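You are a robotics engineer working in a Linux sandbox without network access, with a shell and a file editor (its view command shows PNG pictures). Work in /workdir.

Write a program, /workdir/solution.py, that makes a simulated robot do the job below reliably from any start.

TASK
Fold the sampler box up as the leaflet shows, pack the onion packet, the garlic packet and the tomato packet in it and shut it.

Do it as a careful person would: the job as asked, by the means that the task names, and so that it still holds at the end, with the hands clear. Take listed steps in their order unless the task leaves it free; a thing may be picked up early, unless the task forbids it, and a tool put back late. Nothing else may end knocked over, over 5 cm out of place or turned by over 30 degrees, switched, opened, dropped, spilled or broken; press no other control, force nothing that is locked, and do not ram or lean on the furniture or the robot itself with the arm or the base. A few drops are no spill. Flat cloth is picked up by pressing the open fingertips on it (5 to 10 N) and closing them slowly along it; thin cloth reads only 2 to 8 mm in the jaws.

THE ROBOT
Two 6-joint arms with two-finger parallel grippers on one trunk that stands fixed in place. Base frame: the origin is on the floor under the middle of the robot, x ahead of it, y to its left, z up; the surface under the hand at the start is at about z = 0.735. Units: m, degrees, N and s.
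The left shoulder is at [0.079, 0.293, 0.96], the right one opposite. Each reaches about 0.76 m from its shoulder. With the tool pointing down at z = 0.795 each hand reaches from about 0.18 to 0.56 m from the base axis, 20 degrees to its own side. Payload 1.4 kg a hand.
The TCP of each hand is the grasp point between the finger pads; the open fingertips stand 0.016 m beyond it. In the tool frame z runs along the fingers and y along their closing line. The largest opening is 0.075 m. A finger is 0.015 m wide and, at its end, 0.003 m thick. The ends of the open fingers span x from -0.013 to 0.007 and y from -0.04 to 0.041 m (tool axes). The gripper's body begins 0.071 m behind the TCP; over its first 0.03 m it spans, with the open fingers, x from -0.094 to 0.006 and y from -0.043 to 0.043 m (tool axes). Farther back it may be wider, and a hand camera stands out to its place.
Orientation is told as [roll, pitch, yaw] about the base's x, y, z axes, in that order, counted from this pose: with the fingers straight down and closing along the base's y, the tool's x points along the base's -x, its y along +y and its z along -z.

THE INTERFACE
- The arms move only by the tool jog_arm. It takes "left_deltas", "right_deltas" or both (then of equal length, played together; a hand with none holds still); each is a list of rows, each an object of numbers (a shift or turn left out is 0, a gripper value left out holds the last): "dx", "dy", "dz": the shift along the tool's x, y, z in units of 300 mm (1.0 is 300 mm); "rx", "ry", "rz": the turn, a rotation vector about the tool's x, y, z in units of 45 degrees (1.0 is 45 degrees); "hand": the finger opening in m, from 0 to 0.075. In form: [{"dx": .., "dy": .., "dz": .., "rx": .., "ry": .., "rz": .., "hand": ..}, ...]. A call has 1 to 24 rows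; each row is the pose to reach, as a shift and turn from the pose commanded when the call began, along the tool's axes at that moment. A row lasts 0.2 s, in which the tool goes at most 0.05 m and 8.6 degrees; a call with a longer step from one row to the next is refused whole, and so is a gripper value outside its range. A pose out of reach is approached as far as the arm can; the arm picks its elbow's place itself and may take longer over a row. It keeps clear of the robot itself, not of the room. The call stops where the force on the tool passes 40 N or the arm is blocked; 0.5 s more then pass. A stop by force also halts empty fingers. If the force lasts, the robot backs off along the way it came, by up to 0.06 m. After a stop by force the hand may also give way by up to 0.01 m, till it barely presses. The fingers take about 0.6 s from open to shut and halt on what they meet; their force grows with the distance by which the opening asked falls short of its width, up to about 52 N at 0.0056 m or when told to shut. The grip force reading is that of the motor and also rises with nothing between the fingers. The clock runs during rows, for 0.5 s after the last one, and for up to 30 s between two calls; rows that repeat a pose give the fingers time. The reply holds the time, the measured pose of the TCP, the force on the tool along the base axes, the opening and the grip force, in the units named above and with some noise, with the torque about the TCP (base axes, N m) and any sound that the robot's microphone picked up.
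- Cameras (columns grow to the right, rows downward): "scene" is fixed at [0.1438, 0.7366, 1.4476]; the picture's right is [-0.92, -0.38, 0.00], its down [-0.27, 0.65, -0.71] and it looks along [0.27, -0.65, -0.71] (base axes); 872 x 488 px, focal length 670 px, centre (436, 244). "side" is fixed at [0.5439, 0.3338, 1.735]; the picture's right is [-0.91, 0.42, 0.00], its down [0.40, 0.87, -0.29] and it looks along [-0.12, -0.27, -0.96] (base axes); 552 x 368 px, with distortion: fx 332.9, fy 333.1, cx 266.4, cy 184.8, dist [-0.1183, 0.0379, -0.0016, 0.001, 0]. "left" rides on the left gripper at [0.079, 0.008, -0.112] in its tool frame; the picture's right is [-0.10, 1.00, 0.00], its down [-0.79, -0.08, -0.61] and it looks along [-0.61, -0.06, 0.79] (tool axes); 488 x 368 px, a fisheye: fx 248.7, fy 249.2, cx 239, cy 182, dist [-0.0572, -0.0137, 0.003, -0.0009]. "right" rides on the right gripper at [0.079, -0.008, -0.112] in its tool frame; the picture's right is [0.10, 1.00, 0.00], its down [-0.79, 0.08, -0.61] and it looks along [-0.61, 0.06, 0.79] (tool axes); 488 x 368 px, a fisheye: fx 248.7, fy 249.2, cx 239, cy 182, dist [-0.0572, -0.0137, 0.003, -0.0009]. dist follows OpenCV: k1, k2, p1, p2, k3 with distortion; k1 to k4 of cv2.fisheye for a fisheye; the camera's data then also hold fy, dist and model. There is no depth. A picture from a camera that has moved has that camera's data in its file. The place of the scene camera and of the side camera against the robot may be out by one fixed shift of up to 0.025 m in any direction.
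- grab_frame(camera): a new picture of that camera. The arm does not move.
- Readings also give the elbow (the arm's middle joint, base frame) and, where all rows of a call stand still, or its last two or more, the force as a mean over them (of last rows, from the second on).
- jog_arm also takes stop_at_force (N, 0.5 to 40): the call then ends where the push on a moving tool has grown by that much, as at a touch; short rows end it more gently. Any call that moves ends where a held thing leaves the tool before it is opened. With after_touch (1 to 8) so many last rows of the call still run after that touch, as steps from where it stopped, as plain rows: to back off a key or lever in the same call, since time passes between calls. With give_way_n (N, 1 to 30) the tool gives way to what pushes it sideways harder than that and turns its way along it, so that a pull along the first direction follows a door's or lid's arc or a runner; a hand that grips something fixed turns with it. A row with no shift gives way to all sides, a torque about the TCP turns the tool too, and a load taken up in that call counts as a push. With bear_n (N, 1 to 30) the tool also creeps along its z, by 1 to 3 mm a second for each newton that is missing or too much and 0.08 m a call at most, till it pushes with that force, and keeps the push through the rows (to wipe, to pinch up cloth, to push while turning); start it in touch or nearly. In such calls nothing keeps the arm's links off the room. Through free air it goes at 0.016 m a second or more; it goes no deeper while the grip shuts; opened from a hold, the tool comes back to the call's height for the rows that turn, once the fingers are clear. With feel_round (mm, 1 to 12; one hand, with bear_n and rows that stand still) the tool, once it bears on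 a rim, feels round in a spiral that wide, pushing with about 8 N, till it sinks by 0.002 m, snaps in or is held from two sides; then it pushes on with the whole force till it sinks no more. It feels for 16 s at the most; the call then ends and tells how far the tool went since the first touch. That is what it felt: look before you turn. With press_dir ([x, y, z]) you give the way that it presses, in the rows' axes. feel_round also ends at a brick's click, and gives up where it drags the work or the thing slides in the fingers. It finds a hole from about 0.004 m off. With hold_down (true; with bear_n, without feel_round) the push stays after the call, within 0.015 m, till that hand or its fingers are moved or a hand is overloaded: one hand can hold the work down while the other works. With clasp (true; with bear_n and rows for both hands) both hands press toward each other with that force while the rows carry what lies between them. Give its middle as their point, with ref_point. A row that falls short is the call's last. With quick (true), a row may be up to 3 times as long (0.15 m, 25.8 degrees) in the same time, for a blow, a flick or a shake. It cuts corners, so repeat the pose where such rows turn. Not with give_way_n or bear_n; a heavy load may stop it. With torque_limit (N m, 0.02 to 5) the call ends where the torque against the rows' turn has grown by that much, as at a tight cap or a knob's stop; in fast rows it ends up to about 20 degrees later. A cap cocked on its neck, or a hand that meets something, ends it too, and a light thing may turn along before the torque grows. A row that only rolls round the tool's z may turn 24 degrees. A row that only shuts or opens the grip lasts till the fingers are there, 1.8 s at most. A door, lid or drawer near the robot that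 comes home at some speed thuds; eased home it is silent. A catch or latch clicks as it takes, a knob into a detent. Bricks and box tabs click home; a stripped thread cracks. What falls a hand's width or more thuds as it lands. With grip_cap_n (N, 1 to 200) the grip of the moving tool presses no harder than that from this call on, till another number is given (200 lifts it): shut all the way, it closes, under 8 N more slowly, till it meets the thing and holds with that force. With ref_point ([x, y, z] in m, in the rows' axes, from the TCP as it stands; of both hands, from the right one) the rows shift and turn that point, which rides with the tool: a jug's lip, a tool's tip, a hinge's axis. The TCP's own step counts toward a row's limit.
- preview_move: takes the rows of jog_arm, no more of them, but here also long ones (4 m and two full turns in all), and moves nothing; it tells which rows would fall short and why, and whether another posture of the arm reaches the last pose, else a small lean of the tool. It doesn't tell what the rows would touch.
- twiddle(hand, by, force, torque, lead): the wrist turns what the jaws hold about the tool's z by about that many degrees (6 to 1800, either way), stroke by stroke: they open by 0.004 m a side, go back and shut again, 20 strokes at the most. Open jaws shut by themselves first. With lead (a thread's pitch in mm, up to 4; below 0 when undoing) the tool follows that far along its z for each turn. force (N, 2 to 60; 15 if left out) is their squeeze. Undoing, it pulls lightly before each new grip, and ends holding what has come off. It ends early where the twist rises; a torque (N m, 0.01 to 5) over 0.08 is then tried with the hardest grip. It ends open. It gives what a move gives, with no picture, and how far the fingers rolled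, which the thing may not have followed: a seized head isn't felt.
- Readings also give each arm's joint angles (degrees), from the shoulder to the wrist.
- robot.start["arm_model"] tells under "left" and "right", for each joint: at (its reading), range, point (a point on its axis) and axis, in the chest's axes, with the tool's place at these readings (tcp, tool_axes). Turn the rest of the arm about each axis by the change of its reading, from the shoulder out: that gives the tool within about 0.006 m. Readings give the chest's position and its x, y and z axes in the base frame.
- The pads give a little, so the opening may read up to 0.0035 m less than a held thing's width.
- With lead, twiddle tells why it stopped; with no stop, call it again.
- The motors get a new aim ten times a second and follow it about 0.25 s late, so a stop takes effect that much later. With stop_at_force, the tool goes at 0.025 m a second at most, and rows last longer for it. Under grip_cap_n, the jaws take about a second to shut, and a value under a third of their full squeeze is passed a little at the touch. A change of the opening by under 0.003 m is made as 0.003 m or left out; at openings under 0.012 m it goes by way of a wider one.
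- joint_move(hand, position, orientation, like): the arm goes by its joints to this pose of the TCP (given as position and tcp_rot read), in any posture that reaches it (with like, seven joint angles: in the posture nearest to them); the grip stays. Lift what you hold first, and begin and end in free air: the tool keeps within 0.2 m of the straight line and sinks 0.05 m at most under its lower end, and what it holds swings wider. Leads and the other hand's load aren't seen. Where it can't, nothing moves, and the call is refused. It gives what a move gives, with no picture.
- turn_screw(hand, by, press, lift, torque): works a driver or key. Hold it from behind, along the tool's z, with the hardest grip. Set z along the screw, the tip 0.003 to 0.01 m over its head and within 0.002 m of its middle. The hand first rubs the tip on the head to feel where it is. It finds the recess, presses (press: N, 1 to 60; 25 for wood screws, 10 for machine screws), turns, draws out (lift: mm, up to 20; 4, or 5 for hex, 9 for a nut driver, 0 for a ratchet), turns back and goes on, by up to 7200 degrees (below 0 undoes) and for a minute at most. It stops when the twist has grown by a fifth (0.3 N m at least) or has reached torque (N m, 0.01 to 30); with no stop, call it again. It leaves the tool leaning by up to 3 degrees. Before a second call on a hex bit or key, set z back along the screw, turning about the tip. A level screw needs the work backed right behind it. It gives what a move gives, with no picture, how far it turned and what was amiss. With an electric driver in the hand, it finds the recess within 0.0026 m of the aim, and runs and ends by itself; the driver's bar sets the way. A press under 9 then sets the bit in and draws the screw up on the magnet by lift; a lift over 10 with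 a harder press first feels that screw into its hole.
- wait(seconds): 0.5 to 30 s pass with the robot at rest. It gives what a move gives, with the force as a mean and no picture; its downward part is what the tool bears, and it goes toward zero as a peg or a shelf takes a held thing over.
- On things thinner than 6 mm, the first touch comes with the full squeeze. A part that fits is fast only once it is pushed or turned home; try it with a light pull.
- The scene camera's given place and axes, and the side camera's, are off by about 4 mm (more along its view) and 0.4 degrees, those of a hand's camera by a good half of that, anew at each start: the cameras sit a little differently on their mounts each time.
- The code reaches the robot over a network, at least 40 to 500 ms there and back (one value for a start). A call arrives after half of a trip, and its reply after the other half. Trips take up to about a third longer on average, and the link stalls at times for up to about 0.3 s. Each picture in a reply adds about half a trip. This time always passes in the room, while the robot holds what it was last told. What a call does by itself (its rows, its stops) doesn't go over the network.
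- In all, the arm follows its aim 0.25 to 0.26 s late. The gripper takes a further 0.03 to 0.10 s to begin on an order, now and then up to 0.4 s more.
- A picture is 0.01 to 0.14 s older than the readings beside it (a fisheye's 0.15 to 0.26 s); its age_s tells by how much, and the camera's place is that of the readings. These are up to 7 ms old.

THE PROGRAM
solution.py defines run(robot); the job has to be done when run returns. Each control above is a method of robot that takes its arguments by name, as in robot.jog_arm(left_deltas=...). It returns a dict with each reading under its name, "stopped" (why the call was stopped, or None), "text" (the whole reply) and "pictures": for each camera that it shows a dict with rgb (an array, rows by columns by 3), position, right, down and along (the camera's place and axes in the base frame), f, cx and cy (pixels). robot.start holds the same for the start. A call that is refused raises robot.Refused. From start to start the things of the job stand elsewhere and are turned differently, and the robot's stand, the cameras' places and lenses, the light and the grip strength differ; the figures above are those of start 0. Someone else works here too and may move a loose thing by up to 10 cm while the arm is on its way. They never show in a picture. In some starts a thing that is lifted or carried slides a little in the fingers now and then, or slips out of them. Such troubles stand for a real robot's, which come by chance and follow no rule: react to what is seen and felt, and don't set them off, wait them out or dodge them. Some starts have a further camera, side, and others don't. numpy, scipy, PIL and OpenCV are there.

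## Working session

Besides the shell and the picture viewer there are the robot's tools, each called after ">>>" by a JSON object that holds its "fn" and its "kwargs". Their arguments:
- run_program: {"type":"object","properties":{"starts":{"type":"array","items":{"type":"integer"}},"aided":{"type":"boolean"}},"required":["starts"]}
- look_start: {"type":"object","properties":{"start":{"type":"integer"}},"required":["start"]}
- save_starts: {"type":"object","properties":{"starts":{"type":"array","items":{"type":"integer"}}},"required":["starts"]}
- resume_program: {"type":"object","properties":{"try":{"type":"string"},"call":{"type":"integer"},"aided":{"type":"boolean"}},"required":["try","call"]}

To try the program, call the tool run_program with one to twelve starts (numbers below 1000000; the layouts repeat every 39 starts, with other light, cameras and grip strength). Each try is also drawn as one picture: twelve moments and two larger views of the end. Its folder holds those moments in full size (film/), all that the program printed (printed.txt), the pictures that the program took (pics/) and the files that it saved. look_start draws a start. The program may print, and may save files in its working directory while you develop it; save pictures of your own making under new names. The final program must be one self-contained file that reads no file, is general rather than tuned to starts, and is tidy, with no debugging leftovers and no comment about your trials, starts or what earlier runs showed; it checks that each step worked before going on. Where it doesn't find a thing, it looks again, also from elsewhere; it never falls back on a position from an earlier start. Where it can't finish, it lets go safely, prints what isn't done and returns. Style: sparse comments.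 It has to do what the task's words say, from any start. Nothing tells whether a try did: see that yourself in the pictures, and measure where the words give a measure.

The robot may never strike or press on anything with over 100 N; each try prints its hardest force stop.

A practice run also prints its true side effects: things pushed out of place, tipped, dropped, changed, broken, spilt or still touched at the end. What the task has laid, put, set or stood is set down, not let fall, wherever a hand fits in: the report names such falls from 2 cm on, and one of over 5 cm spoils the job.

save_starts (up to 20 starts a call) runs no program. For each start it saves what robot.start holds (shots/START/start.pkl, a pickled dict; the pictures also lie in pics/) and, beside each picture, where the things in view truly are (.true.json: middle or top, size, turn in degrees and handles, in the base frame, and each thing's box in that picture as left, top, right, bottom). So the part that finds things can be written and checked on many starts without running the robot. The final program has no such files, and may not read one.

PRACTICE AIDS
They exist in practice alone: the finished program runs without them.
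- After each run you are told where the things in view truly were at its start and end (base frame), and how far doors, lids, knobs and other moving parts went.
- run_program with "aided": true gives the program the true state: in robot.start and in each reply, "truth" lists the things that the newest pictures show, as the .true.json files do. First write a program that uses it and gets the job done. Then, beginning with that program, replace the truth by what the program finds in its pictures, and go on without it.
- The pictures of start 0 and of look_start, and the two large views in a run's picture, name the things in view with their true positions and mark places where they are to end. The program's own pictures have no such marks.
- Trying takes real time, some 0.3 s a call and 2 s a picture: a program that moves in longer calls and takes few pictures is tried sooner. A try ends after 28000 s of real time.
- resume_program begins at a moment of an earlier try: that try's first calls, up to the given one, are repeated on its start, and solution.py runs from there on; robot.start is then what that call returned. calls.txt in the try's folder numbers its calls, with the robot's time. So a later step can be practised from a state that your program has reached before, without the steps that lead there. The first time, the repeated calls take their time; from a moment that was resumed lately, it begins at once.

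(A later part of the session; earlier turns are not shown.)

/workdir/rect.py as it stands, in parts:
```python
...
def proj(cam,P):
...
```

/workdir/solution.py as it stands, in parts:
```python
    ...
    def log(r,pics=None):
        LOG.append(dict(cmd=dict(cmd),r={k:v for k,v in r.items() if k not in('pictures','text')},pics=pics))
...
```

```bash
cd /workdir/dev; cat > a_core.py <<'E'
"""Fold the sampler box, pack the three packets in it and shut it."""
import numpy as np
import cv2
from scipy.ndimage import map_coordinates
from scipy.spatial.transform import Rotation as Rot

TABLE = 0.735
HANDS = ('left', 'right')
DOWN = np.diag([-1.0, 1.0, -1.0])
JOINTS = [0, 1, 3, 4, 5, 6]
EX, EY, EZ = np.eye(3)


class Trouble(Exception):
    pass


# ---------------------------------------------------------------- geometry

def unit(v):
    v = np.asarray(v, float)
    return v / (np.linalg.norm(v, axis=-1, keepdims=True) + 1e-12)


def skew(v):
    return np.array([[0, -v[2], v[1]], [v[2], 0, -v[0]], [-v[1], v[0], 0.0]])


def expm(w):
    a = np.sqrt(w[0] ** 2 + w[1] ** 2 + w[2] ** 2)
    if a < 1e-12:
        return np.eye(3)
    k = skew(w) / a
    return np.eye(3) + np.sin(a) * k + (1 - np.cos(a)) * k @ k


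def logm(R):
    v = np.array([R[2, 1] - R[1, 2], R[0, 2] - R[2, 0], R[1, 0] - R[0, 1]]) / 2
    s, c = np.linalg.norm(v), (np.trace(R) - 1) / 2
    if c < -0.99:
        return Rot.from_matrix(R).as_rotvec()
    return v if s < 1e-9 else v * np.arctan2(s, c) / s


def rot(axis, degrees):
    return expm(unit(axis) * np.radians(degrees))


def pose(R=None, p=(0, 0, 0)):
    T = np.eye(4)
    if R is not None:
        T[:3, :3] = R
    T[:3, 3] = p
    return T


def inv(T):
    return pose(T[:3, :3].T, -T[:3, :3].T @ T[:3, 3])


def carry(T, P):
    return np.asarray(P) @ T[:3, :3].T + T[:3, 3]


def about(point, axis, degrees):
    R = rot(axis, degrees)
    return pose(R, point - R @ point)


def shifted(T, d):
    return pose(T[:3, :3], T[:3, 3] + d)


def blend(A, B, s):
    return pose(expm(s * logm(B[:3, :3] @ A[:3, :3].T)) @ A[:3, :3], A[:3, 3] + s * (B[:3, 3] - A[:3, 3]))


def gap(A, B):
    return np.linalg.norm(A[:3, 3] - B[:3, 3]), np.degrees(np.linalg.norm(logm(A[:3, :3].T @ B[:3, :3])))


def wrap(degrees):
    return (degrees + 180) % 360 - 180


def mm(*v):
    return np.array(v, float) / 1000


def axes(along, side):
    """Tool axes with the fingers pointing along `along` and tool x as near to `side` as may be."""
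    z = unit(along)
    x = unit(np.asarray(side, float) - z * np.dot(side, z))
    return np.column_stack([x, np.cross(z, x), z])


# ---------------------------------------------------------------- arms

class Arm:
    """Kinematics of one arm, its commanded pose and what is known of its errors."""

    def __init__(self, name, start):
        model, chest = start['arm_model'][name], np.array(start['chest position'])
        self.name = name
        self.at = np.radians(model['at'])[JOINTS]
        self.limits = np.radians(model['range'])[JOINTS]
        self.points = np.array(model['point'])[JOINTS] + chest
        self.axes = unit(np.array(model['axis'])[JOINTS])
        self.home = pose(Rot.from_matrix(np.array(model['tool_axes']).T).as_matrix(), np.array(model['tcp']) + chest)
        self.offset = np.zeros(6)
        self.fix = np.eye(4)
        self.lag = np.radians([[-0.27, -1.05, -1.1, -0.75, -0.65, -0.6], [0.27, 1.05, 0.7, 0.7, 0.65, 0.65]])
        self.read(start)
        self.cmd, self.q_cmd = self.seen, self.q
        self.goal, self.q_goal = self.seen, self.q
        self.way = np.zeros(6)
        self.jaw = self.opening

    def read(self, reply):
        n = self.name
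        self.seen = pose(Rot.from_euler('xyz', reply[n + '_tcp_rot'], degrees=True).as_matrix() @ DOWN, reply[n + '_position'])
        coarse = np.radians(reply[n + '_joint angles'])[JOINTS]
        self.q = (coarse + self.ik(self.seen, coarse)[0]) / 2
        self.opening = reply[n + '_opening']
        self.force = np.array(reply.get(n + '_mean force', reply[n + '_force']))

    def fk(self, q, jacobian=False):
        R, t, A, P = np.eye(3), np.zeros(3), [], []
        for axis, point, turn in zip(self.axes, self.points, q - self.at):
            A.append(R @ axis)
            P.append(R @ point + t)
            R = R @ expm(axis * turn)
            t = P[-1] - R @ point
        T = pose(R, t) @ self.home
        if not jacobian:
            return T
        A, D = np.array(A).T, (T[:3, 3] - np.array(P)).T
        return T, np.vstack([A[[1, 2, 0]] * D[[2, 0, 1]] - A[[2, 0, 1]] * D[[1, 2, 0]], A])

    def ik(self, T, q):
        for _ in range(40):
            now, J = self.fk(q, True)
            e = np.r_[T[:3, 3] - now[:3, 3], logm(T[:3, :3] @ now[:3, :3].T)]
            if np.abs(e).max() < 2e-5:
                return q, True
            step = np.linalg.solve(J.T @ J + 1e-5 * np.eye(6), J.T @ e)
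            q = q + step * min(1, 0.4 / np.abs(step).max())
        return q, False

    def joints_for(self, T, q):
        q, ok = self.ik(inv(self.fix) @ T, q + self.offset)
        return q - self.offset, ok

    def room(self, q):
        return np.degrees(np.minimum(q - self.limits[:, 0], self.limits[:, 1] - q).min())

    @property
    def tool(self):
        return self.fix @ self.fk(self.q + self.offset)

    def lead(self, way):
        return np.where(way > 0, self.lag[1], -self.lag[0]) * way


class Rig:
    """Moves both arms along paths, leading each joint by the lag that its friction causes."""

    def __init__(self, robot):
        self.robot = robot
        self.arms = {h: Arm(h, robot.start) for h in HANDS}
        self.cameras = [c for c in ('scene', 'side') if c in robot.start['pictures']]

    def take(self, reply):
        self.reply = reply
        for arm in self.arms.values():
            arm.read(reply)
        return reply

    def jump(self, hand, T):
        arm = self.arms[hand]
        q, _ = arm.joints_for(T, arm.q)
        cmd = arm.fk(q)
        angles = Rot.from_matrix(cmd[:3, :3] @ DOWN).as_euler('xyz', degrees=True)
        self.take(self.robot.joint_move(hand=hand, position=cmd[:3, 3].tolist(), orientation=angles.tolist()))
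        arm.cmd, arm.q_cmd, arm.goal, arm.q_goal = cmd, q, T, q
        arm.way = np.clip((q - arm.q) / arm.lag[1], -1, 1)

    def send(self, rows, **options):
        """rows: for each hand a list of (joint command, opening)."""
        count = max(len(r) for r in rows.values())
        rows = {h: r + [r[-1]] * (count - len(r)) for h, r in rows.items()}
        last = {h: (self.arms[h].q_cmd, self.arms[h].cmd) for h in rows}
        steps = {h: [] for h in rows}
        for i in range(count):
            gaps = [gap(last[h][1], self.arms[h].fk(rows[h][i][0])) for h in rows]
            n = int(max(max(d / 0.045, a / 7.8) for d, a in gaps)) + 1
            for h in rows:
                q0, (q1, jaw) = last[h][0], rows[h][i]
                for k in range(1, n + 1):
                    q = q0 + (q1 - q0) * k / n
                    steps[h].append((q, self.arms[h].fk(q), jaw))
                last[h] = steps[h][-1][:2]
        for i in range(0, len(steps[next(iter(rows))]), 24):
            call = {}
            for h in rows:
                arm, call[h + '_deltas'] = self.arms[h], []
                for q, T, jaw in steps[h][i:i + 24]:
                    D = inv(arm.cmd) @ T
                    values = np.r_[D[:3, 3] / 0.3, logm(D[:3, :3]) * 4 / np.pi]
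                    row = dict(zip(('dx', 'dy', 'dz', 'rx', 'ry', 'rz'), values.tolist()))
                    if abs(jaw - arm.jaw) > 1e-6:
                        row['hand'] = arm.jaw = float(np.clip(jaw, 0, 0.075))
                    call[h + '_deltas'].append(row)
                arm.q_cmd, arm.cmd = q, T
            if self.take(self.robot.jog_arm(**call, **options))['stopped']:
                return self.reply['stopped']
        return None

    def plan(self, hand, path, speed, turn):
        arm = self.arms[hand]
        T0, jaw0, q, joints, jaws = arm.goal, arm.jaw, arm.q_goal, [], []
        for item in path:
            T1, jaw1 = item if isinstance(item, tuple) else (item, jaw0)
            d, a = gap(T0, T1)
            n = int(max(d / speed, a / turn) * 5 - 1e-6) + 1
            for k in range(1, n + 1):
                q, ok = arm.joints_for(blend(T0, T1, k / n), q)
                if not ok or arm.room(q) < 0:
                    raise Trouble('the %s arm cannot reach %s' % (hand, np.round(T1[:3, 3], 3)))
                joints.append(q)
                jaws.append(jaw0 + (jaw1 - jaw0) * k / n)
            T0, jaw0 = T1, jaw1
        return T0, joints, jaws

    def move(self, speed=0.12, turn=30, settle=0, **paths):
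        """Follow paths of tool poses, or of (pose, opening), with one hand or both."""
        plans = {h: self.plan(h, p if isinstance(p, list) else [p], speed, turn) for h, p in paths.items()}
        rows, travel = {}, {}
        for h, (goal, joints, jaws) in plans.items():
            arm, rows[h] = self.arms[h], []
            before, travel[h] = arm.q_goal, joints[-1] - arm.q
            for q, jaw in zip(joints, jaws):
                arm.way = np.clip(arm.way + (q - before) / np.radians(0.12), -1, 1)
                rows[h].append((q + arm.lead(arm.way), jaw))
                before = q
            rows[h].append(rows[h][-1])
            arm.goal, arm.q_goal = goal, joints[-1]
        stopped = self.send(rows)
        if stopped:
            raise Trouble('stopped: %s' % stopped)
        for _ in range(settle):
            if not self.trim(list(paths)):
                break

    def trim(self, hands, tolerance=0.0012):
        """One correction of what friction left over in free air; false if none was needed."""
        rows = {}
        for h in hands:
            arm = self.arms[h]
            d, a = gap(arm.tool, arm.goal)
            if d < tolerance and a < 0.8:
                continue
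            error, held = arm.q_goal - arm.q, arm.q_cmd - arm.q
            way = np.where(np.abs(error) > np.radians(0.08), np.sign(error), 0)
            same = way * held > 0.75 * np.abs(arm.lead(way))
            q = np.where(way == 0, arm.q_cmd, np.where(same, arm.q_cmd + error, arm.q_goal + 0.85 * arm.lead(way)))
            arm.way = np.where(way == 0, arm.way, way)
            rows[h] = [(q, arm.jaw)] * 2
        if rows:
            self.send(rows)
        return bool(rows)

    def grip(self, hand, opening, **options):
        self.send({hand: [(self.arms[hand].q_cmd, opening)] * 2}, **options)

    def picture(self, camera):
        shot = self.robot.grab_frame(camera=camera)['pictures'][camera]
        return Camera(shot, self.arms.get(camera))


# ---------------------------------------------------------------- cameras

class Camera:
    def __init__(self, shot, arm=None):
        self.rgb, self.arm = shot['rgb'], arm
        self.lens = {k: shot.get(k) for k in ('f', 'fy', 'cx', 'cy', 'dist', 'model')}
        R = Rot.from_matrix(np.column_stack([shot['right'], shot['down'], shot['along']])).as_matrix()
        self.T = pose(R, shot['position'])
        if arm is not None:
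            self.mount = inv(arm.seen) @ self.T
            self.q, self.opening = arm.q, arm.opening
            self.T = arm.tool @ self.mount

    def project(self, P):
        x, y, z = np.moveaxis((np.asarray(P) - self.T[:3, 3]) @ self.T[:3, :3], -1, 0)
        lens = self.lens
        if lens['model'] == 'fisheye':
            r = np.hypot(x, y) + 1e-12
            t, k = np.minimum(np.arctan2(r, z), 1.5), lens['dist']
            t2 = t * t
            g = t * (1 + t2 * (k[0] + t2 * (k[1] + t2 * (k[2] + t2 * k[3])))) / r
            u, v = x * g, y * g
        else:
            z = np.maximum(z, 0.01)
            u, v = np.clip(x / z, -1.5, 1.5), np.clip(y / z, -1.5, 1.5)
            if lens['dist'] is not None:
                k1, k2, p1, p2, k3 = lens['dist']
                r2 = u * u + v * v
                g = 1 + r2 * (k1 + r2 * (k2 + r2 * k3))
                u, v = u * g + 2 * p1 * u * v + p2 * (r2 + 2 * u * u), v * g + p1 * (r2 + 2 * v * v) + 2 * p2 * u * v
        return np.stack([lens['f'] * u + lens['cx'], (lens['fy'] or lens['f']) * v + lens['cy']], -1)
E
cat > mk.sh <<'E'
#!/bin/bash
# usage: mk.sh exp.py
cd /workdir/dev; cat [a-g]_*.py $1 > ../solution.py; python3 -m py_compile ../solution.py && rm -rf ../__pycache__
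E
chmod +x mk.sh
cat > x1.py <<'E'

import pickle
def run(robot):
    rig=Rig(robot);np.set_printoptions(precision=1,suppress=True)
    L=rig.arms['left']
    rig.jump('left',pose(DOWN,[.33,.2,.92]));rig.jump('right',pose(DOWN,[.3,-.25,.92]))
    sc=Camera(robot.start['pictures']['scene']);C=sc.T[:3,3]
    p=C+sc.T[:3,2]*0.42;out=[]
    v=unit(p-C);up=sc.T[:3,1]
    for jaw in (0.075,0.0):
      for k,R in enumerate((axes(up,-v),axes(up,np.cross(up,v)),axes(up,-np.cross(up,v)))):
        try:
            rig.move(left=(pose(R,p+up*.05),jaw),settle=2)
            c=rig.picture('scene');out.append((c.rgb,c.T,c.lens,L.tool,jaw,rig.picture('left').rgb))
        except Exception as e: print(k,e)
    rig.move(left=pose(DOWN,[.33,.2,.92]))
    rng=np.random.default_rng(0);E=[]
    for i in range(16):
        T=pose(rot(rng.normal(size=3),15)@DOWN,np.array([.35,.2,.85])+rng.normal(size=3)*[.03,.03,.015]) if i%2==0 else shifted(L.goal,rng.normal(size=3)*.008)
        rig.move(left=T,speed=.06);e=[gap(L.tool,T)[0]]
        for k in range(3): rig.trim(['left'],0.0005);e.append(gap(L.tool,T)[0])
        E.append(e)
    print(np.array(E).T*1000)
    pickle.dump(out,open('log.pkl','wb'))
E
./mk.sh x1.py; python3 -c "
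import pickle
for i in (4,6,9,11,0): print(i,pickle.load(open(f'/workdir/shots/{i}/start.pkl','rb'))['pictures']['scene']['position'])"
```

```text
4 [0.1112 0.6592 1.307 ]
6 [0.1742 0.6944 1.5585]
9 [ 0.1653 -0.5488  1.3533]
11 [ 0.1239 -0.4753  1.6616]
0 [0.1438 0.7366 1.4476]
```

>>> {"fn": "run_program", "kwargs": {"starts": [6]}}

```text
start 6: the program ran to its end; ended at 78 s after 59 calls; force stops 0; side effects: none; picture: runs/005_start6/film.png
truly, at the start (base frame, m): sampler box middle [0.41, 0.226, 0.736], turned -56.0 degrees; onion packet middle [0.43, -0.067, 0.751], turned -137.0 degrees; sampler box inside top [0.411, 0.227, 0.738], turned -56.0 degrees; garlic packet middle [0.369, -0.131, 0.751], turned -134.0 degrees; tomato packet middle [0.309, -0.194, 0.751], turned -131.0 degrees; sampler box front wall middle [0.333, 0.174, 0.736], turned to -0.0 degrees (shut 90.0, open 0.0); sampler box wall top middle [0.311, 0.158, 0.736], turned to -0.0 degrees (shut 90.0, open 0.0); sampler box inner wall middle [0.289, 0.144, 0.736], turned to 0.0 degrees (shut 90.0, open 0.0); sampler box left front ear middle [0.264, 0.272, 0.736], turned to -0.0 degrees (shut 90.0, open 0.0); sampler box left side middle [0.343, 0.325, 0.736], turned to 0.0 degrees (shut 90.0, open 0.0); packet tray middle [0.369, -0.131, 0.74], turned 136.0 degrees; sampler box right front ear middle [0.399, 0.073, 0.736], turned to -0.0 degrees (shut 90.0, open 0.0); sampler box back wall middle [0.487, 0.278, 0.736], turned to -0.0 degrees (shut 90.0, open 0.0); sampler box right side middle [0.478, 0.126, 0.736], turned to 0.0 degrees (shut 90.0, open 0.0); sampler box left back ear middle [0.419, 0.377, 0.736], turned to 0.0 degrees (shut 90.0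, open 0.0); sampler box right back ear middle [0.554, 0.178, 0.736], turned to 0.0 degrees (shut 90.0, open 0.0)
truly, at the end (base frame, m): sampler box middle [0.41, 0.226, 0.736], turned -56.0 degrees; onion packet middle [0.43, -0.067, 0.751], turned -137.0 degrees; sampler box inside top [0.411, 0.227, 0.738], turned -56.0 degrees; garlic packet middle [0.369, -0.131, 0.751], turned -134.0 degrees; tomato packet middle [0.309, -0.194, 0.751], turned -131.0 degrees; sampler box front wall middle [0.333, 0.174, 0.736], turned to -0.0 degrees (shut 90.0, open 0.0); sampler box left side middle [0.343, 0.325, 0.736], turned to 0.0 degrees (shut 90.0, open 0.0); sampler box wall top middle [0.311, 0.158, 0.736], turned to -0.0 degrees (shut 90.0, open 0.0); sampler box back wall middle [0.487, 0.278, 0.736], turned to -0.0 degrees (shut 90.0, open 0.0); sampler box left front ear middle [0.264, 0.272, 0.736], turned to -0.0 degrees (shut 90.0, open 0.0); sampler box inner wall middle [0.289, 0.144, 0.736], turned to 0.0 degrees (shut 90.0, open 0.0); sampler box left back ear middle [0.419, 0.377, 0.736], turned to 0.0 degrees (shut 90.0, open 0.0); sampler box right side middle [0.478, 0.126, 0.736], turned to 0.0 degrees (shut 90.0, open 0.0); sampler box right front ear middle [0.399, 0.073, 0.736], turned to -0.0 degrees (shut 90.0, open 0.0); sampler box right back ear middle [0.554, 0.178, 0.736], turned to 0.0 degrees (shut 90.0, open 0.0); packet tray middle [0.369, -0.131, 0.74], turned 136.0 degrees
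truly, parts that move: sampler box front wall turns from 90 (shut) to 0 (open) degrees: -0 at the start, -0 to -0 on the way, -0 at the end; sampler box wall top turns from 90 (shut) to 0 (open) degrees: -0 at the start, -0 to -0 on the way, -0 at the end; sampler box inner wall turns from 90 (shut) to 0 (open) degrees: 0 at the start, 0 to 0 on the way, 0 at the end; sampler box left front ear turns from 90 (shut) to 0 (open) degrees: -0 at the start, -0 to -0 on the way, -0 at the end; sampler box left side turns from 90 (shut) to 0 (open) degrees: 0 at the start, 0 to 0 on the way, 0 at the end; sampler box right front ear turns from 90 (shut) to 0 (open) degrees: -0 at the start, -0 to -0 on the way, -0 at the end; sampler box back wall turns from 90 (shut) to 0 (open) degrees: -0 at the start, -0 to -0 on the way, -0 at the end; sampler box right side turns from 90 (shut) to 0 (open) degrees: 0 at the start, 0 to 0 on the way, 0 at the end
0 the left arm cannot reach [0.3 0.5 1.2]
1 the left arm cannot reach [0.3 0.5 1.2]
2 the left arm cannot reach [0.3 0.5 1.2]
0 the left arm cannot reach [0.3 0.5 1.2]
1 the left arm cannot reach [0.3 0.5 1.2]
2 the left arm cannot reach [0.3 0.5 1.2]
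[[0.4 1.9 1.1 1.6 3.2 1.  1.7 1.4 1.  0.3 1.2 2.7 3.3 0.6 1.4 2. ]
 [0.4 1.8 1.3 0.6 2.  1.4 1.2 1.1 0.7 0.3 0.3 0.7 1.1 1.8 1.1 0.8]
 [0.4 1.1 1.7 1.5 0.6 1.7 0.8 1.8 1.6 0.3 0.3 2.3 1.9 1.7 1.9 1.3]
 [0.4 2.3 2.7 1.5 1.  1.4 1.2 1.7 1.8 0.3 0.3 1.6 1.1 0.4 1.3 0.9]]
```

```bash
cd /workdir/dev; cat > x1.py <<'E'

import pickle
def run(robot):
    rig=Rig(robot);np.set_printoptions(precision=1,suppress=True)
    L=rig.arms['left']
    rig.jump('left',pose(DOWN,[.33,.2,.92]));rig.jump('right',pose(DOWN,[.3,-.3,.92]))
    sc=Camera(robot.start['pictures']['scene']);C=sc.T[:3,3]
    p=np.array([.42,.3,.9]);out=[]
    v=unit(p-C);up=unit(np.cross(v,np.cross(-EZ,v)))
    for k in range(4):
        best=None
        for a in range(-120,121,10):
            z=rot(v,a)@up;R=axes(z,rot(z,90*k)@-v);q,ok=L.joints_for(pose(R,p),L.at)
            if ok and z[2]<0 and (best is None or L.room(q)>best[0]): best=(L.room(q),R)
        print(k,best and best[0])
        if not best or best[0]<1: continue
        rig.jump('left',pose(best[1],p))
        for jaw in (0.075,0.0):
            rig.grip('left',jaw);rig.take(robot.wait(seconds=.5))
            c=rig.picture('scene');out.append((c.rgb,c.T,c.lens,L.tool,jaw,rig.picture('left').rgb,k))
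    pickle.dump(out,open('log.pkl','wb'))
E
./mk.sh x1.py
cat > last.sh <<'E'
ls -d /workdir/runs/* | tail -${1:-1} | head -1
E
chmod +x last.sh
```

```text
(no output)
```

>>> {"fn": "run_program", "kwargs": {"starts": [4]}}

```text
start 4: the program ran to its end; ended at 34 s after 38 calls; force stops 0; side effects: none; picture: runs/006_start4/film.png
truly, at the start (base frame, m): sampler box middle [0.376, 0.166, 0.736], turned -103.0 degrees; onion packet middle [0.359, -0.12, 0.751], turned -35.0 degrees; sampler box inside top [0.378, 0.166, 0.738], turned -103.0 degrees; garlic packet middle [0.433, -0.167, 0.751], turned -32.0 degrees; tomato packet middle [0.508, -0.213, 0.751], turned -29.0 degrees; sampler box right front ear middle [0.257, 0.07, 0.736], turned to -0.0 degrees (shut 90.0, open 0.0); sampler box right side middle [0.349, 0.049, 0.736], turned to 0.0 degrees (shut 90.0, open 0.0); sampler box front wall middle [0.286, 0.187, 0.736], turned to -0.0 degrees (shut 90.0, open 0.0); packet tray middle [0.433, -0.167, 0.74], turned -122.0 degrees; sampler box wall top middle [0.259, 0.193, 0.736], turned to -0.0 degrees (shut 90.0, open 0.0); sampler box inner wall middle [0.234, 0.199, 0.736], turned to -0.0 degrees (shut 90.0, open 0.0); sampler box right back ear middle [0.439, 0.029, 0.736], turned to 0.0 degrees (shut 90.0, open 0.0); sampler box back wall middle [0.467, 0.146, 0.736], turned to -0.0 degrees (shut 90.0, open 0.0); sampler box left front ear middle [0.31, 0.304, 0.736], turned to -0.0 degrees (shut 90.0, open 0.0); sampler box left side middle [0.403, 0.284, 0.736], turned to 0.0 degrees (shut 90.0, open 0.0); sampler box left back ear middle [0.493, 0.263, 0.736], turned to 0.0 degrees (shut 90.0, open 0.0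)
truly, at the end (base frame, m): sampler box middle [0.376, 0.166, 0.736], turned -103.0 degrees; onion packet middle [0.359, -0.12, 0.751], turned -35.0 degrees; sampler box inside top [0.378, 0.166, 0.738], turned -103.0 degrees; garlic packet middle [0.433, -0.167, 0.751], turned -32.0 degrees; tomato packet middle [0.508, -0.213, 0.751], turned -29.0 degrees; sampler box left side middle [0.403, 0.284, 0.736], turned to 0.0 degrees (shut 90.0, open 0.0); sampler box left back ear middle [0.493, 0.263, 0.736], turned to 0.0 degrees (shut 90.0, open 0.0); sampler box left front ear middle [0.31, 0.304, 0.736], turned to -0.0 degrees (shut 90.0, open 0.0); sampler box back wall middle [0.467, 0.146, 0.736], turned to -0.0 degrees (shut 90.0, open 0.0); sampler box left lid wing middle [0.579, 0.233, 0.736], turned to 0.0 degrees (shut 90.0, open 0.0); sampler box front wall middle [0.286, 0.187, 0.736], turned to -0.0 degrees (shut 90.0, open 0.0); sampler box wall top middle [0.259, 0.193, 0.736], turned to -0.0 degrees (shut 90.0, open 0.0); packet tray middle [0.433, -0.167, 0.74], turned -122.0 degrees; sampler box inner wall middle [0.234, 0.199, 0.736], turned to -0.0 degrees (shut 90.0, open 0.0); sampler box lid middle [0.552, 0.126, 0.736], turned to -0.0 degrees (shut 90.0, open 0.0); sampler box right side middle [0.349, 0.049, 0.736], turned to 0.0 degrees (shut 90.0, open 0.0)
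truly, parts that move: sampler box right front ear turns from 90 (shut) to 0 (open) degrees: -0 at the start, -0 to -0 on the way, -0 at the end; sampler box right side turns from 90 (shut) to 0 (open) degrees: 0 at the start, 0 to 0 on the way, 0 at the end; sampler box front wall turns from 90 (shut) to 0 (open) degrees: -0 at the start, -0 to -0 on the way, -0 at the end; sampler box wall top turns from 90 (shut) to 0 (open) degrees: -0 at the start, -0 to -0 on the way, -0 at the end; sampler box inner wall turns from 90 (shut) to 0 (open) degrees: -0 at the start, -0 to -0 on the way, -0 at the end; sampler box right back ear turns from 90 (shut) to 0 (open) degrees: 0 at the start, 0 to 0 on the way, 0 at the end; sampler box back wall turns from 90 (shut) to 0 (open) degrees: -0 at the start, -0 to -0 on the way, -0 at the end; sampler box left front ear turns from 90 (shut) to 0 (open) degrees: -0 at the start, -0 to -0 on the way, -0 at the end
0 27.628891435249216
1 1.6842765590949338
2 17.605038032678035
3 27.187031724967014
```

```bash
cd /workdir/dev; cat > p1.py <<'E'
from a_core import *
import pickle,sys
out=pickle.load(open(sys.argv[1]+'/log.pkl','rb'));ims=[]
for rgb,T,lens,tool,jaw,w,k in out:
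    c=Camera.__new__(Camera);c.T=T;c.lens=lens
    U,V=np.meshgrid(np.arange(-120,120,.5),np.arange(-170,50,.5))
    P=np.stack([U*0,U,V] if k%2==0 else [U,U*0,V],-1)/1000
    uv=c.project(carry(tool,P)).astype(np.float32);im=cv2.remap(rgb,uv[...,0],uv[...,1],cv2.INTER_CUBIC)
    im=(255*(im/255.)**.55).astype(np.uint8)
    g=im.copy()
    for x in range(0,480,40): g[:,x]=(255,255,0)
    for y in range(20,440,40): g[y]=(255,255,0)
    g[:,240]=g[340]=(255,0,0);ims.append(cv2.addWeighted(im,.7,g,.3,0))
n=len(ims)//2
cv2.imwrite('../pics/r.png',np.vstack([np.hstack(ims[0::2]),np.hstack(ims[1::2])])[...,::-1])
E
python3 p1.py $(./last.sh)
```

```text
(no output)
```

View /workdir/pics/r.png

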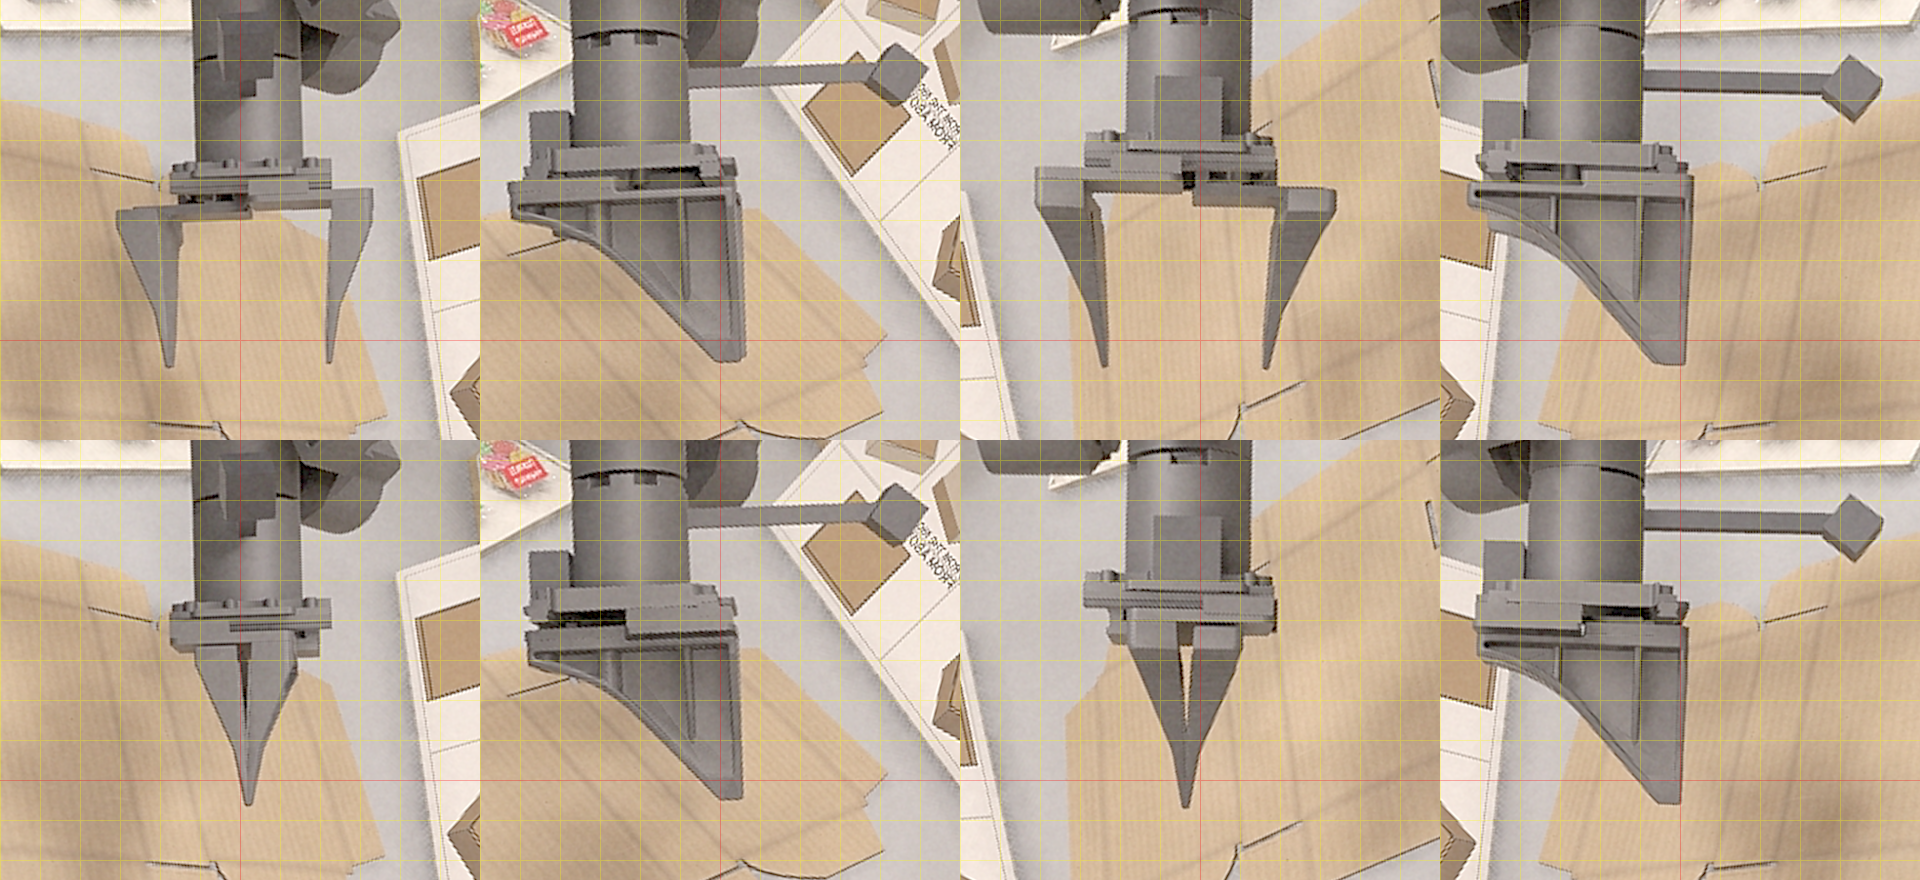

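```bash
cd /workdir/dev; cat > devlib.py <<'E'

import pickle
half=[(76,282.5),(86.5,244),(92.3,244),(92.3,237),(131,221),(131,165),(122,147),(112,135),(103,127),(92.3,122),(92.3,116),(99.5,119),(131,119),(141.5,99),(141.5,66),(143.5,66),(143.5,-66),(141.5,-66),(141.5,-105),(131,-125),(99.5,-125),(93.5,-120),(91,-168),(69,-168),(69,-171),(36,-171),(36,-168)]
OUT=np.array(half+[(-x,y) for x,y in half[::-1]])/1000
def samples():
    P=[];N=[]
    for a,b in zip(OUT,np.roll(OUT,-1,0)):
        L=np.linalg.norm(b-a)
        if L<.012: continue
        n=int(L/.005);t=(b-a)/L
        for s in np.linspace(.003,L-.003,n): P.append(a+t*s);N.append([-t[1],t[0]])
    P=np.array(P);N=np.array(N)
    return np.c_[P,np.full(len(P),.0015)],np.c_[N,np.zeros(len(P))]
SP,SN=samples()
def fit0(cam,B):
    R,t=B[:3,:3],B[:3,3]
    f=cv2.GaussianBlur(cam.rgb.astype(np.float32),(0,0),.7)+4;c=(f[...,0]-f[...,2])/f.sum(-1);g=f.mean(-1)
    C=cam.T[:3,3];proj=cam.project
    for rad in (30,20,12,8,5,3,3):
        P=SP@R.T+t;N=SN@R.T
        v=C-P;P=P-np.where((N*v).sum(1)>0,.003,0)[:,None]*R[:,2]
        u=proj(P);T=np.cross(N,R[:,2]);d=proj(P+T*1e-3)-u;n=unit(np.c_[-d[:,1],d[:,0]])
        n*=np.sign(((proj(P+N*1e-3)-u)*n).sum(1))[:,None]
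        s=np.arange(-rad-2,rad+2.1,.5);q=u[:,None]+s[None,:,None]*n[:,None]
        pr=map_coordinates(c,[q[...,1],q[...,0]],order=1);gg=map_coordinates(g,[q[...,1],q[...,0]],order=1)
        e=(pr[:,:-4]-pr[:,4:])*(np.minimum(gg[:,:-4],gg[:,4:])>60);k=e.argmax(1);st=e.max(1);off=s[2:-2][k]
        ok=st>.05
        def res(x):
            Q=(P-t)@expm(x[3:]).T+t+x[:3];return ((proj(Q)-u)*n).sum(1)
        Jm=np.array([res(np.eye(6)[i]*1e-4)/1e-4 for i in range(6)]).T
        w=ok*1.
        for it in range(8):
            x=np.linalg.solve(Jm.T@(Jm*w[:,None])+np.diag([1e3]*3+[1e2]*3),Jm.T@(w*off));r=off-Jm@x;w=ok/(1+(r/max(.6,rad/6))**2)**2
        R=expm(x[3:])@R;t=t+x[:3]
    return pose(R,t),(w>.3).sum()
SHORT={'left side':'LS','right side':'RS','left back ear':'LB','right back ear':'RB','left front ear':'LF','right front ear':'RF','front wall':'F','wall top':'T','inner wall':'I','back wall':'B','lid':'L','left lid wing':'LW','right lid wing':'RW','lid flap':'P'}
def tstate(r):
    return {SHORT[t['name'][12:]]:round(t['now']) for t in r.get('truth',[]) if 'now' in t}
def tbox(r):
    for t in r['truth']:
        if t['name']=='sampler box': return pose(rot(EZ,t['yaw']),np.array(t['centre'][:2]+[TABLE+.0015]))
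def show(rig,tag):
    r=rig.reply;b=[t for t in r.get('truth',[]) if t['name']=='sampler box']
    print(tag,r['t'],{k:v for k,v in tstate(r).items() if v},b and (b[0]['centre'],b[0]['yaw'],b[0]['tilt']),*[(h[0],np.round(a.force,0).tolist(),np.round((a.tool-a.goal)[:3,3]*1000).tolist()) for h,a in rig.arms.items()])
def tipped(R,point,local):
    return pose(R,point-R@local)
E
cat > x2.py <<'E'
def run(robot):
    rig=Rig(robot);np.set_printoptions(precision=1,suppress=True)
    L,R=rig.arms['left'],rig.arms['right'];B=tbox(robot.start)
    rig.jump('left',pose(DOWN,[.33,.25,.92]));rig.jump('right',pose(DOWN,[.3,-.1,.92]))
    tl=axes(rot(EY,-15)@-EZ,-EY);tr=axes(rot(EY,25)@-EZ,-EY)
    tipL=mm(0,37.5,16);tipC=mm(0,0,16)
    rig.move(left=B@tipped(tl,mm(-155,0,50),tipL),right=(B@tipped(tr,mm(50,0,50),tipC),0))
    for h,a in rig.arms.items():
        S,n=fit0(rig.picture(h),B);a.fix=B@inv(S);print(h,n,gap(a.fix@a.goal,a.goal));a.goal=a.fix@a.goal
    rig.picture('scene')
    rig.move(right=B@tipped(tr,mm(50,0,-12),tipC),speed=.05);show(rig,'hold')
    rig.move(left=B@tipped(tl,mm(-153,0,-4),tipL),speed=.05);show(rig,'down')
    rig.picture('left')
    rig.move(left=B@tipped(tl,mm(-136,0,-3),tipL),speed=.03);show(rig,'in')
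    rig.picture('left')
    def arc(a,r): return B@tipped(tl,mm(-96.5-r*np.cos(np.radians(a)),0,r*np.sin(np.radians(a))),tipL)
    for a,r in ((10,40),(20,40),(35,38),(50,36),(70,35)):
        rig.move(left=arc(a,r),speed=.03);show(rig,a)
    rig.picture('left');rig.picture('scene')
    for a in (90,110,130,150):
        rig.move(left=[arc(b,35) for b in range(50,a+1,10)],speed=.05);show(rig,a)
        rig.move(left=[arc(b,35) for b in range(a,29,-10)],speed=.05);show(rig,'back')
    rig.take(robot.wait(seconds=20));show(rig,'later')
    rig.picture('left');rig.picture('scene');rig.picture('right')
E
cat devlib.py x2.py > x.py; ./mk.sh x.py
```

```text
(no output)
```

>>> {"fn": "run_program", "kwargs": {"starts": [4], "aided": true}}

```text
start 4: the program ran to its end; ended at 63 s after 30 calls; force stops 0; side effects: sampler is still touched; picture: runs/007_start4/film.png
truly, at the start (base frame, m): sampler box middle [0.376, 0.166, 0.736], turned -103.0 degrees; onion packet middle [0.359, -0.12, 0.751], turned -35.0 degrees; sampler box inside top [0.378, 0.166, 0.738], turned -103.0 degrees; garlic packet middle [0.433, -0.167, 0.751], turned -32.0 degrees; tomato packet middle [0.508, -0.213, 0.751], turned -29.0 degrees; sampler box right front ear middle [0.257, 0.07, 0.736], turned to -0.0 degrees (shut 90.0, open 0.0); sampler box right side middle [0.349, 0.049, 0.736], turned to 0.0 degrees (shut 90.0, open 0.0); sampler box front wall middle [0.286, 0.187, 0.736], turned to -0.0 degrees (shut 90.0, open 0.0); packet tray middle [0.433, -0.167, 0.74], turned -122.0 degrees; sampler box wall top middle [0.259, 0.193, 0.736], turned to -0.0 degrees (shut 90.0, open 0.0); sampler box inner wall middle [0.234, 0.199, 0.736], turned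 to -0.0 degrees (shut 90.0, open 0.0); sampler box right back ear middle [0.439, 0.029, 0.736], turned to 0.0 degrees (shut 90.0, open 0.0); sampler box back wall middle [0.467, 0.146, 0.736], turned to -0.0 degrees (shut 90.0, open 0.0); sampler box left front ear middle [0.31, 0.304, 0.736], turned to -0.0 degrees (shut 90.0, open 0.0); sampler box left side middle [0.403, 0.284, 0.736], turned to 0.0 degrees (shut 90.0, open 0.0); sampler box left back ear middle [0.493, 0.263, 0.736], turned to 0.0 degrees (shut 90.0, open 0.0)
truly, at the end (base frame, m): sampler box middle [0.381, 0.18, 0.736], turned -103.0 degrees; onion packet middle [0.359, -0.12, 0.751], turned -35.0 degrees; sampler box inside top [0.383, 0.179, 0.738], turned -103.0 degrees; garlic packet middle [0.433, -0.167, 0.751], turned -32.0 degrees; tomato packet middle [0.508, -0.213, 0.751], turned -29.0 degrees; sampler box left side middle [0.409, 0.297, 0.736], turned to 0.0 degrees (shut 90.0, open 0.0); sampler box right side middle [0.354, 0.063, 0.737], turned to 0.0 degrees (shut 90.0, open 0.0); sampler box back wall middle [0.471, 0.159, 0.736], turned to 0.0 degrees (shut 90.0, open 0.0); sampler box right back ear middle [0.443, 0.042, 0.737], turned to 0.0 degrees (shut 90.0, open 0.0); sampler box left back ear middle [0.498, 0.276, 0.737], turned to 0.1 degrees (shut 90.0, open 0.0); sampler box left front ear middle [0.316, 0.318, 0.737], turned to 0.0 degrees (shut 90.0, open 0.0); sampler box front wall middle [0.291, 0.201, 0.737], turned to 0.0 degrees (shut 90.0, open 0.0); sampler box right front ear middle [0.261, 0.085, 0.737], turned to -0.0 degrees (shut 90.0, open 0.0); sampler box wall top middle [0.265, 0.207, 0.737], turned to -0.0 degrees (shut 90.0, open 0.0);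 sampler box inner wall middle [0.239, 0.213, 0.737], turned to -0.0 degrees (shut 90.0, open 0.0); sampler box lid middle [0.557, 0.139, 0.737], turned to -0.0 degrees (shut 90.0, open 0.0)
truly, parts that move: sampler box right front ear turns from 90 (shut) to 0 (open) degrees: -0 at the start, -0 to -0 on the way, -0 at the end; sampler box right side turns from 90 (shut) to 0 (open) degrees: 0 at the start, 0 to 0 on the way, 0 at the end; sampler box front wall turns from 90 (shut) to 0 (open) degrees: -0 at the start, -0 to -0 on the way, 0 at the end; sampler box wall top turns from 90 (shut) to 0 (open) degrees: -0 at the start, -0 to -0 on the way, -0 at the end; sampler box inner wall turns from 90 (shut) to 0 (open) degrees: -0 at the start, -0 to -0 on the way, -0 at the end; sampler box right back ear turns from 90 (shut) to 0 (open) degrees: 0 at the start, 0 to 0.1 on the way, 0 at the end; sampler box back wall turns from 90 (shut) to 0 (open) degrees: -0 at the start, -0 to -0 on the way, 0 at the end; sampler box left front ear turns from 90 (shut) to 0 (open) degrees: -0 at the start, -0 to -0 on the way, 0 at the end
left 162 (np.float64(0.00394652014889863), np.float64(2.052654053056825))
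right 146 (np.float64(0.00916532498078027), np.float64(1.0034223972798824))
hold 8.0 {} ([0.38, 0.175, 0.736], -103.0, 0) ('l', [-6.0, -1.0, -0.0], [2.0, 1.0, -1.0]) ('r', [-4.0, -7.0, 8.0], [1.0, 5.0, 14.0])
down 10.1 {} ([0.38, 0.177, 0.736], -103.0, 0) ('l', [0.0, -1.0, 3.0], [-2.0, 1.0, 3.0]) ('r', [-4.0, -7.0, 6.0], [2.0, 6.0, 14.0])
in 11.8 {} ([0.38, 0.177, 0.736], -103.0, 0) ('l', [6.0, 4.0, -0.0], [2.0, 13.0, 1.0]) ('r', [-5.0, -6.0, 5.0], [2.0, 7.0, 14.0])
10 13.3 {} ([0.38, 0.177, 0.736], -103.0, 0) ('l', [-0.0, 0.0, -4.0], [-1.0, 1.0, -3.0]) ('r', [-4.0, -7.0, 6.0], [2.0, 7.0, 14.0])
20 14.6 {} ([0.38, 0.177, 0.736], -103.0, 0) ('l', [-2.0, 0.0, -3.0], [-0.0, 1.0, -2.0]) ('r', [-4.0, -5.0, 6.0], [2.0, 7.0, 14.0])
35 15.9 {} ([0.38, 0.177, 0.736], -103.0, 0) ('l', [6.0, 2.0, -3.0], [1.0, 1.0, -2.0]) ('r', [-4.0, -6.0, 6.0], [2.0, 7.0, 14.0])
50 17.1 {} ([0.38, 0.177, 0.736], -103.0, 0) ('l', [6.0, -0.0, -2.0], [-3.0, 1.0, -3.0]) ('r', [-4.0, -5.0, 6.0], [2.0, 7.0, 14.0])
70 18.6 {} ([0.38, 0.177, 0.736], -103.0, 0) ('l', [6.0, 1.0, -3.0], [-2.0, 1.0, -3.0]) ('r', [-4.0, -6.0, 6.0], [2.0, 7.0, 14.0])
90 21.2 {} ([0.38, 0.177, 0.736], -103.0, 0) ('l', [7.0, 1.0, -2.0], [-1.0, 1.0, -3.0]) ('r', [-4.0, -5.0, 4.0], [2.0, 7.0, 14.0])
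back 23.4 {} ([0.381, 0.178, 0.736], -103.0, 0) ('l', [-6.0, -1.0, 2.0], [2.0, -0.0, 1.0]) ('r', [-4.0, -6.0, 5.0], [2.0, 8.0, 14.0])
110 26.1 {} ([0.381, 0.178, 0.736], -103.0, 0) ('l', [6.0, 1.0, -2.0], [-1.0, 1.0, -2.0]) ('r', [-4.0, -5.0, 5.0], [2.0, 8.0, 14.0])
back 28.8 {} ([0.381, 0.178, 0.736], -103.0, 0) ('l', [-7.0, -1.0, 1.0], [2.0, -1.0, 1.0]) ('r', [-4.0, -5.0, 5.0], [2.0, 8.0, 14.0])
130 31.6 {} ([0.381, 0.178, 0.736], -103.0, 0) ('l', [1.0, 0.0, 2.0], [-0.0, 1.0, -2.0]) ('r', [-3.0, -4.0, 6.0], [2.0, 8.0, 14.0])
back 34.7 {} ([0.381, 0.179, 0.736], -103.0, 0) ('l', [-6.0, -1.0, 2.0], [3.0, -0.0, 0.0]) ('r', [-3.0, -5.0, 5.0], [2.0, 9.0, 14.0])
150 38.0 {} ([0.381, 0.179, 0.736], -103.0, 0) ('l', [1.0, 0.0, 3.0], [1.0, 1.0, -0.0]) ('r', [-2.0, -5.0, 5.0], [2.0, 9.0, 14.0])
back 41.5 {} ([0.381, 0.179, 0.736], -103.0, 0) ('l', [-5.0, -1.0, 1.0], [2.0, -1.0, 0.0]) ('r', [-3.0, -4.0, 5.0], [2.0, 9.0, 14.0])
later 62.1 {} ([0.381, 0.18, 0.736], -103.0, 0) ('l', [-5.0, -1.0, 2.0], [4.0, 0.0, 0.0]) ('r', [-3.0, -4.0, 5.0], [2.0, 10.0, 13.0])
```

```bash
cd /workdir; ls runs/007_start4/pics | grep png | tr '\n' ' '; cat > dev/mont.py <<'E'
import sys,cv2,numpy as np,glob
# usage: mont.py cols scale files...
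cols=int(sys.argv[1]);s=float(sys.argv[2]);ims=[cv2.imread(f) for f in sys.argv[3:]]
H=int(368*s);ims=[cv2.resize(i,(int(i.shape[1]*H/i.shape[0]),H),interpolation=cv2.INTER_AREA if H<i.shape[0] else cv2.INTER_CUBIC) for i in ims]
for i,f in zip(ims,sys.argv[3:]): cv2.putText(i,f.split('/')[-1][:-4],(4,14),0,.5,(0,255,255),1)
rows=[np.hstack(ims[i:i+cols]) for i in range(0,len(ims),cols)];W=max(r.shape[1] for r in rows)
cv2.imwrite('/workdir/pics/r.png',np.vstack([np.pad(r,((0,0),(0,W-r.shape[1]),(0,0))) for r in rows]))
E
python3 dev/mont.py 3 1.0 $(ls runs/007_start4/pics/*.png | grep -v 000_ | sed -n 3,7p)
```

```text
000_left.png 000_right.png 000_scene.png 000_side.png 005_left.png 006_right.png 007_scene.png 010_left.png 013_left.png 020_left.png 021_scene.png 035_left.png 036_scene.png 037_right.png 
```

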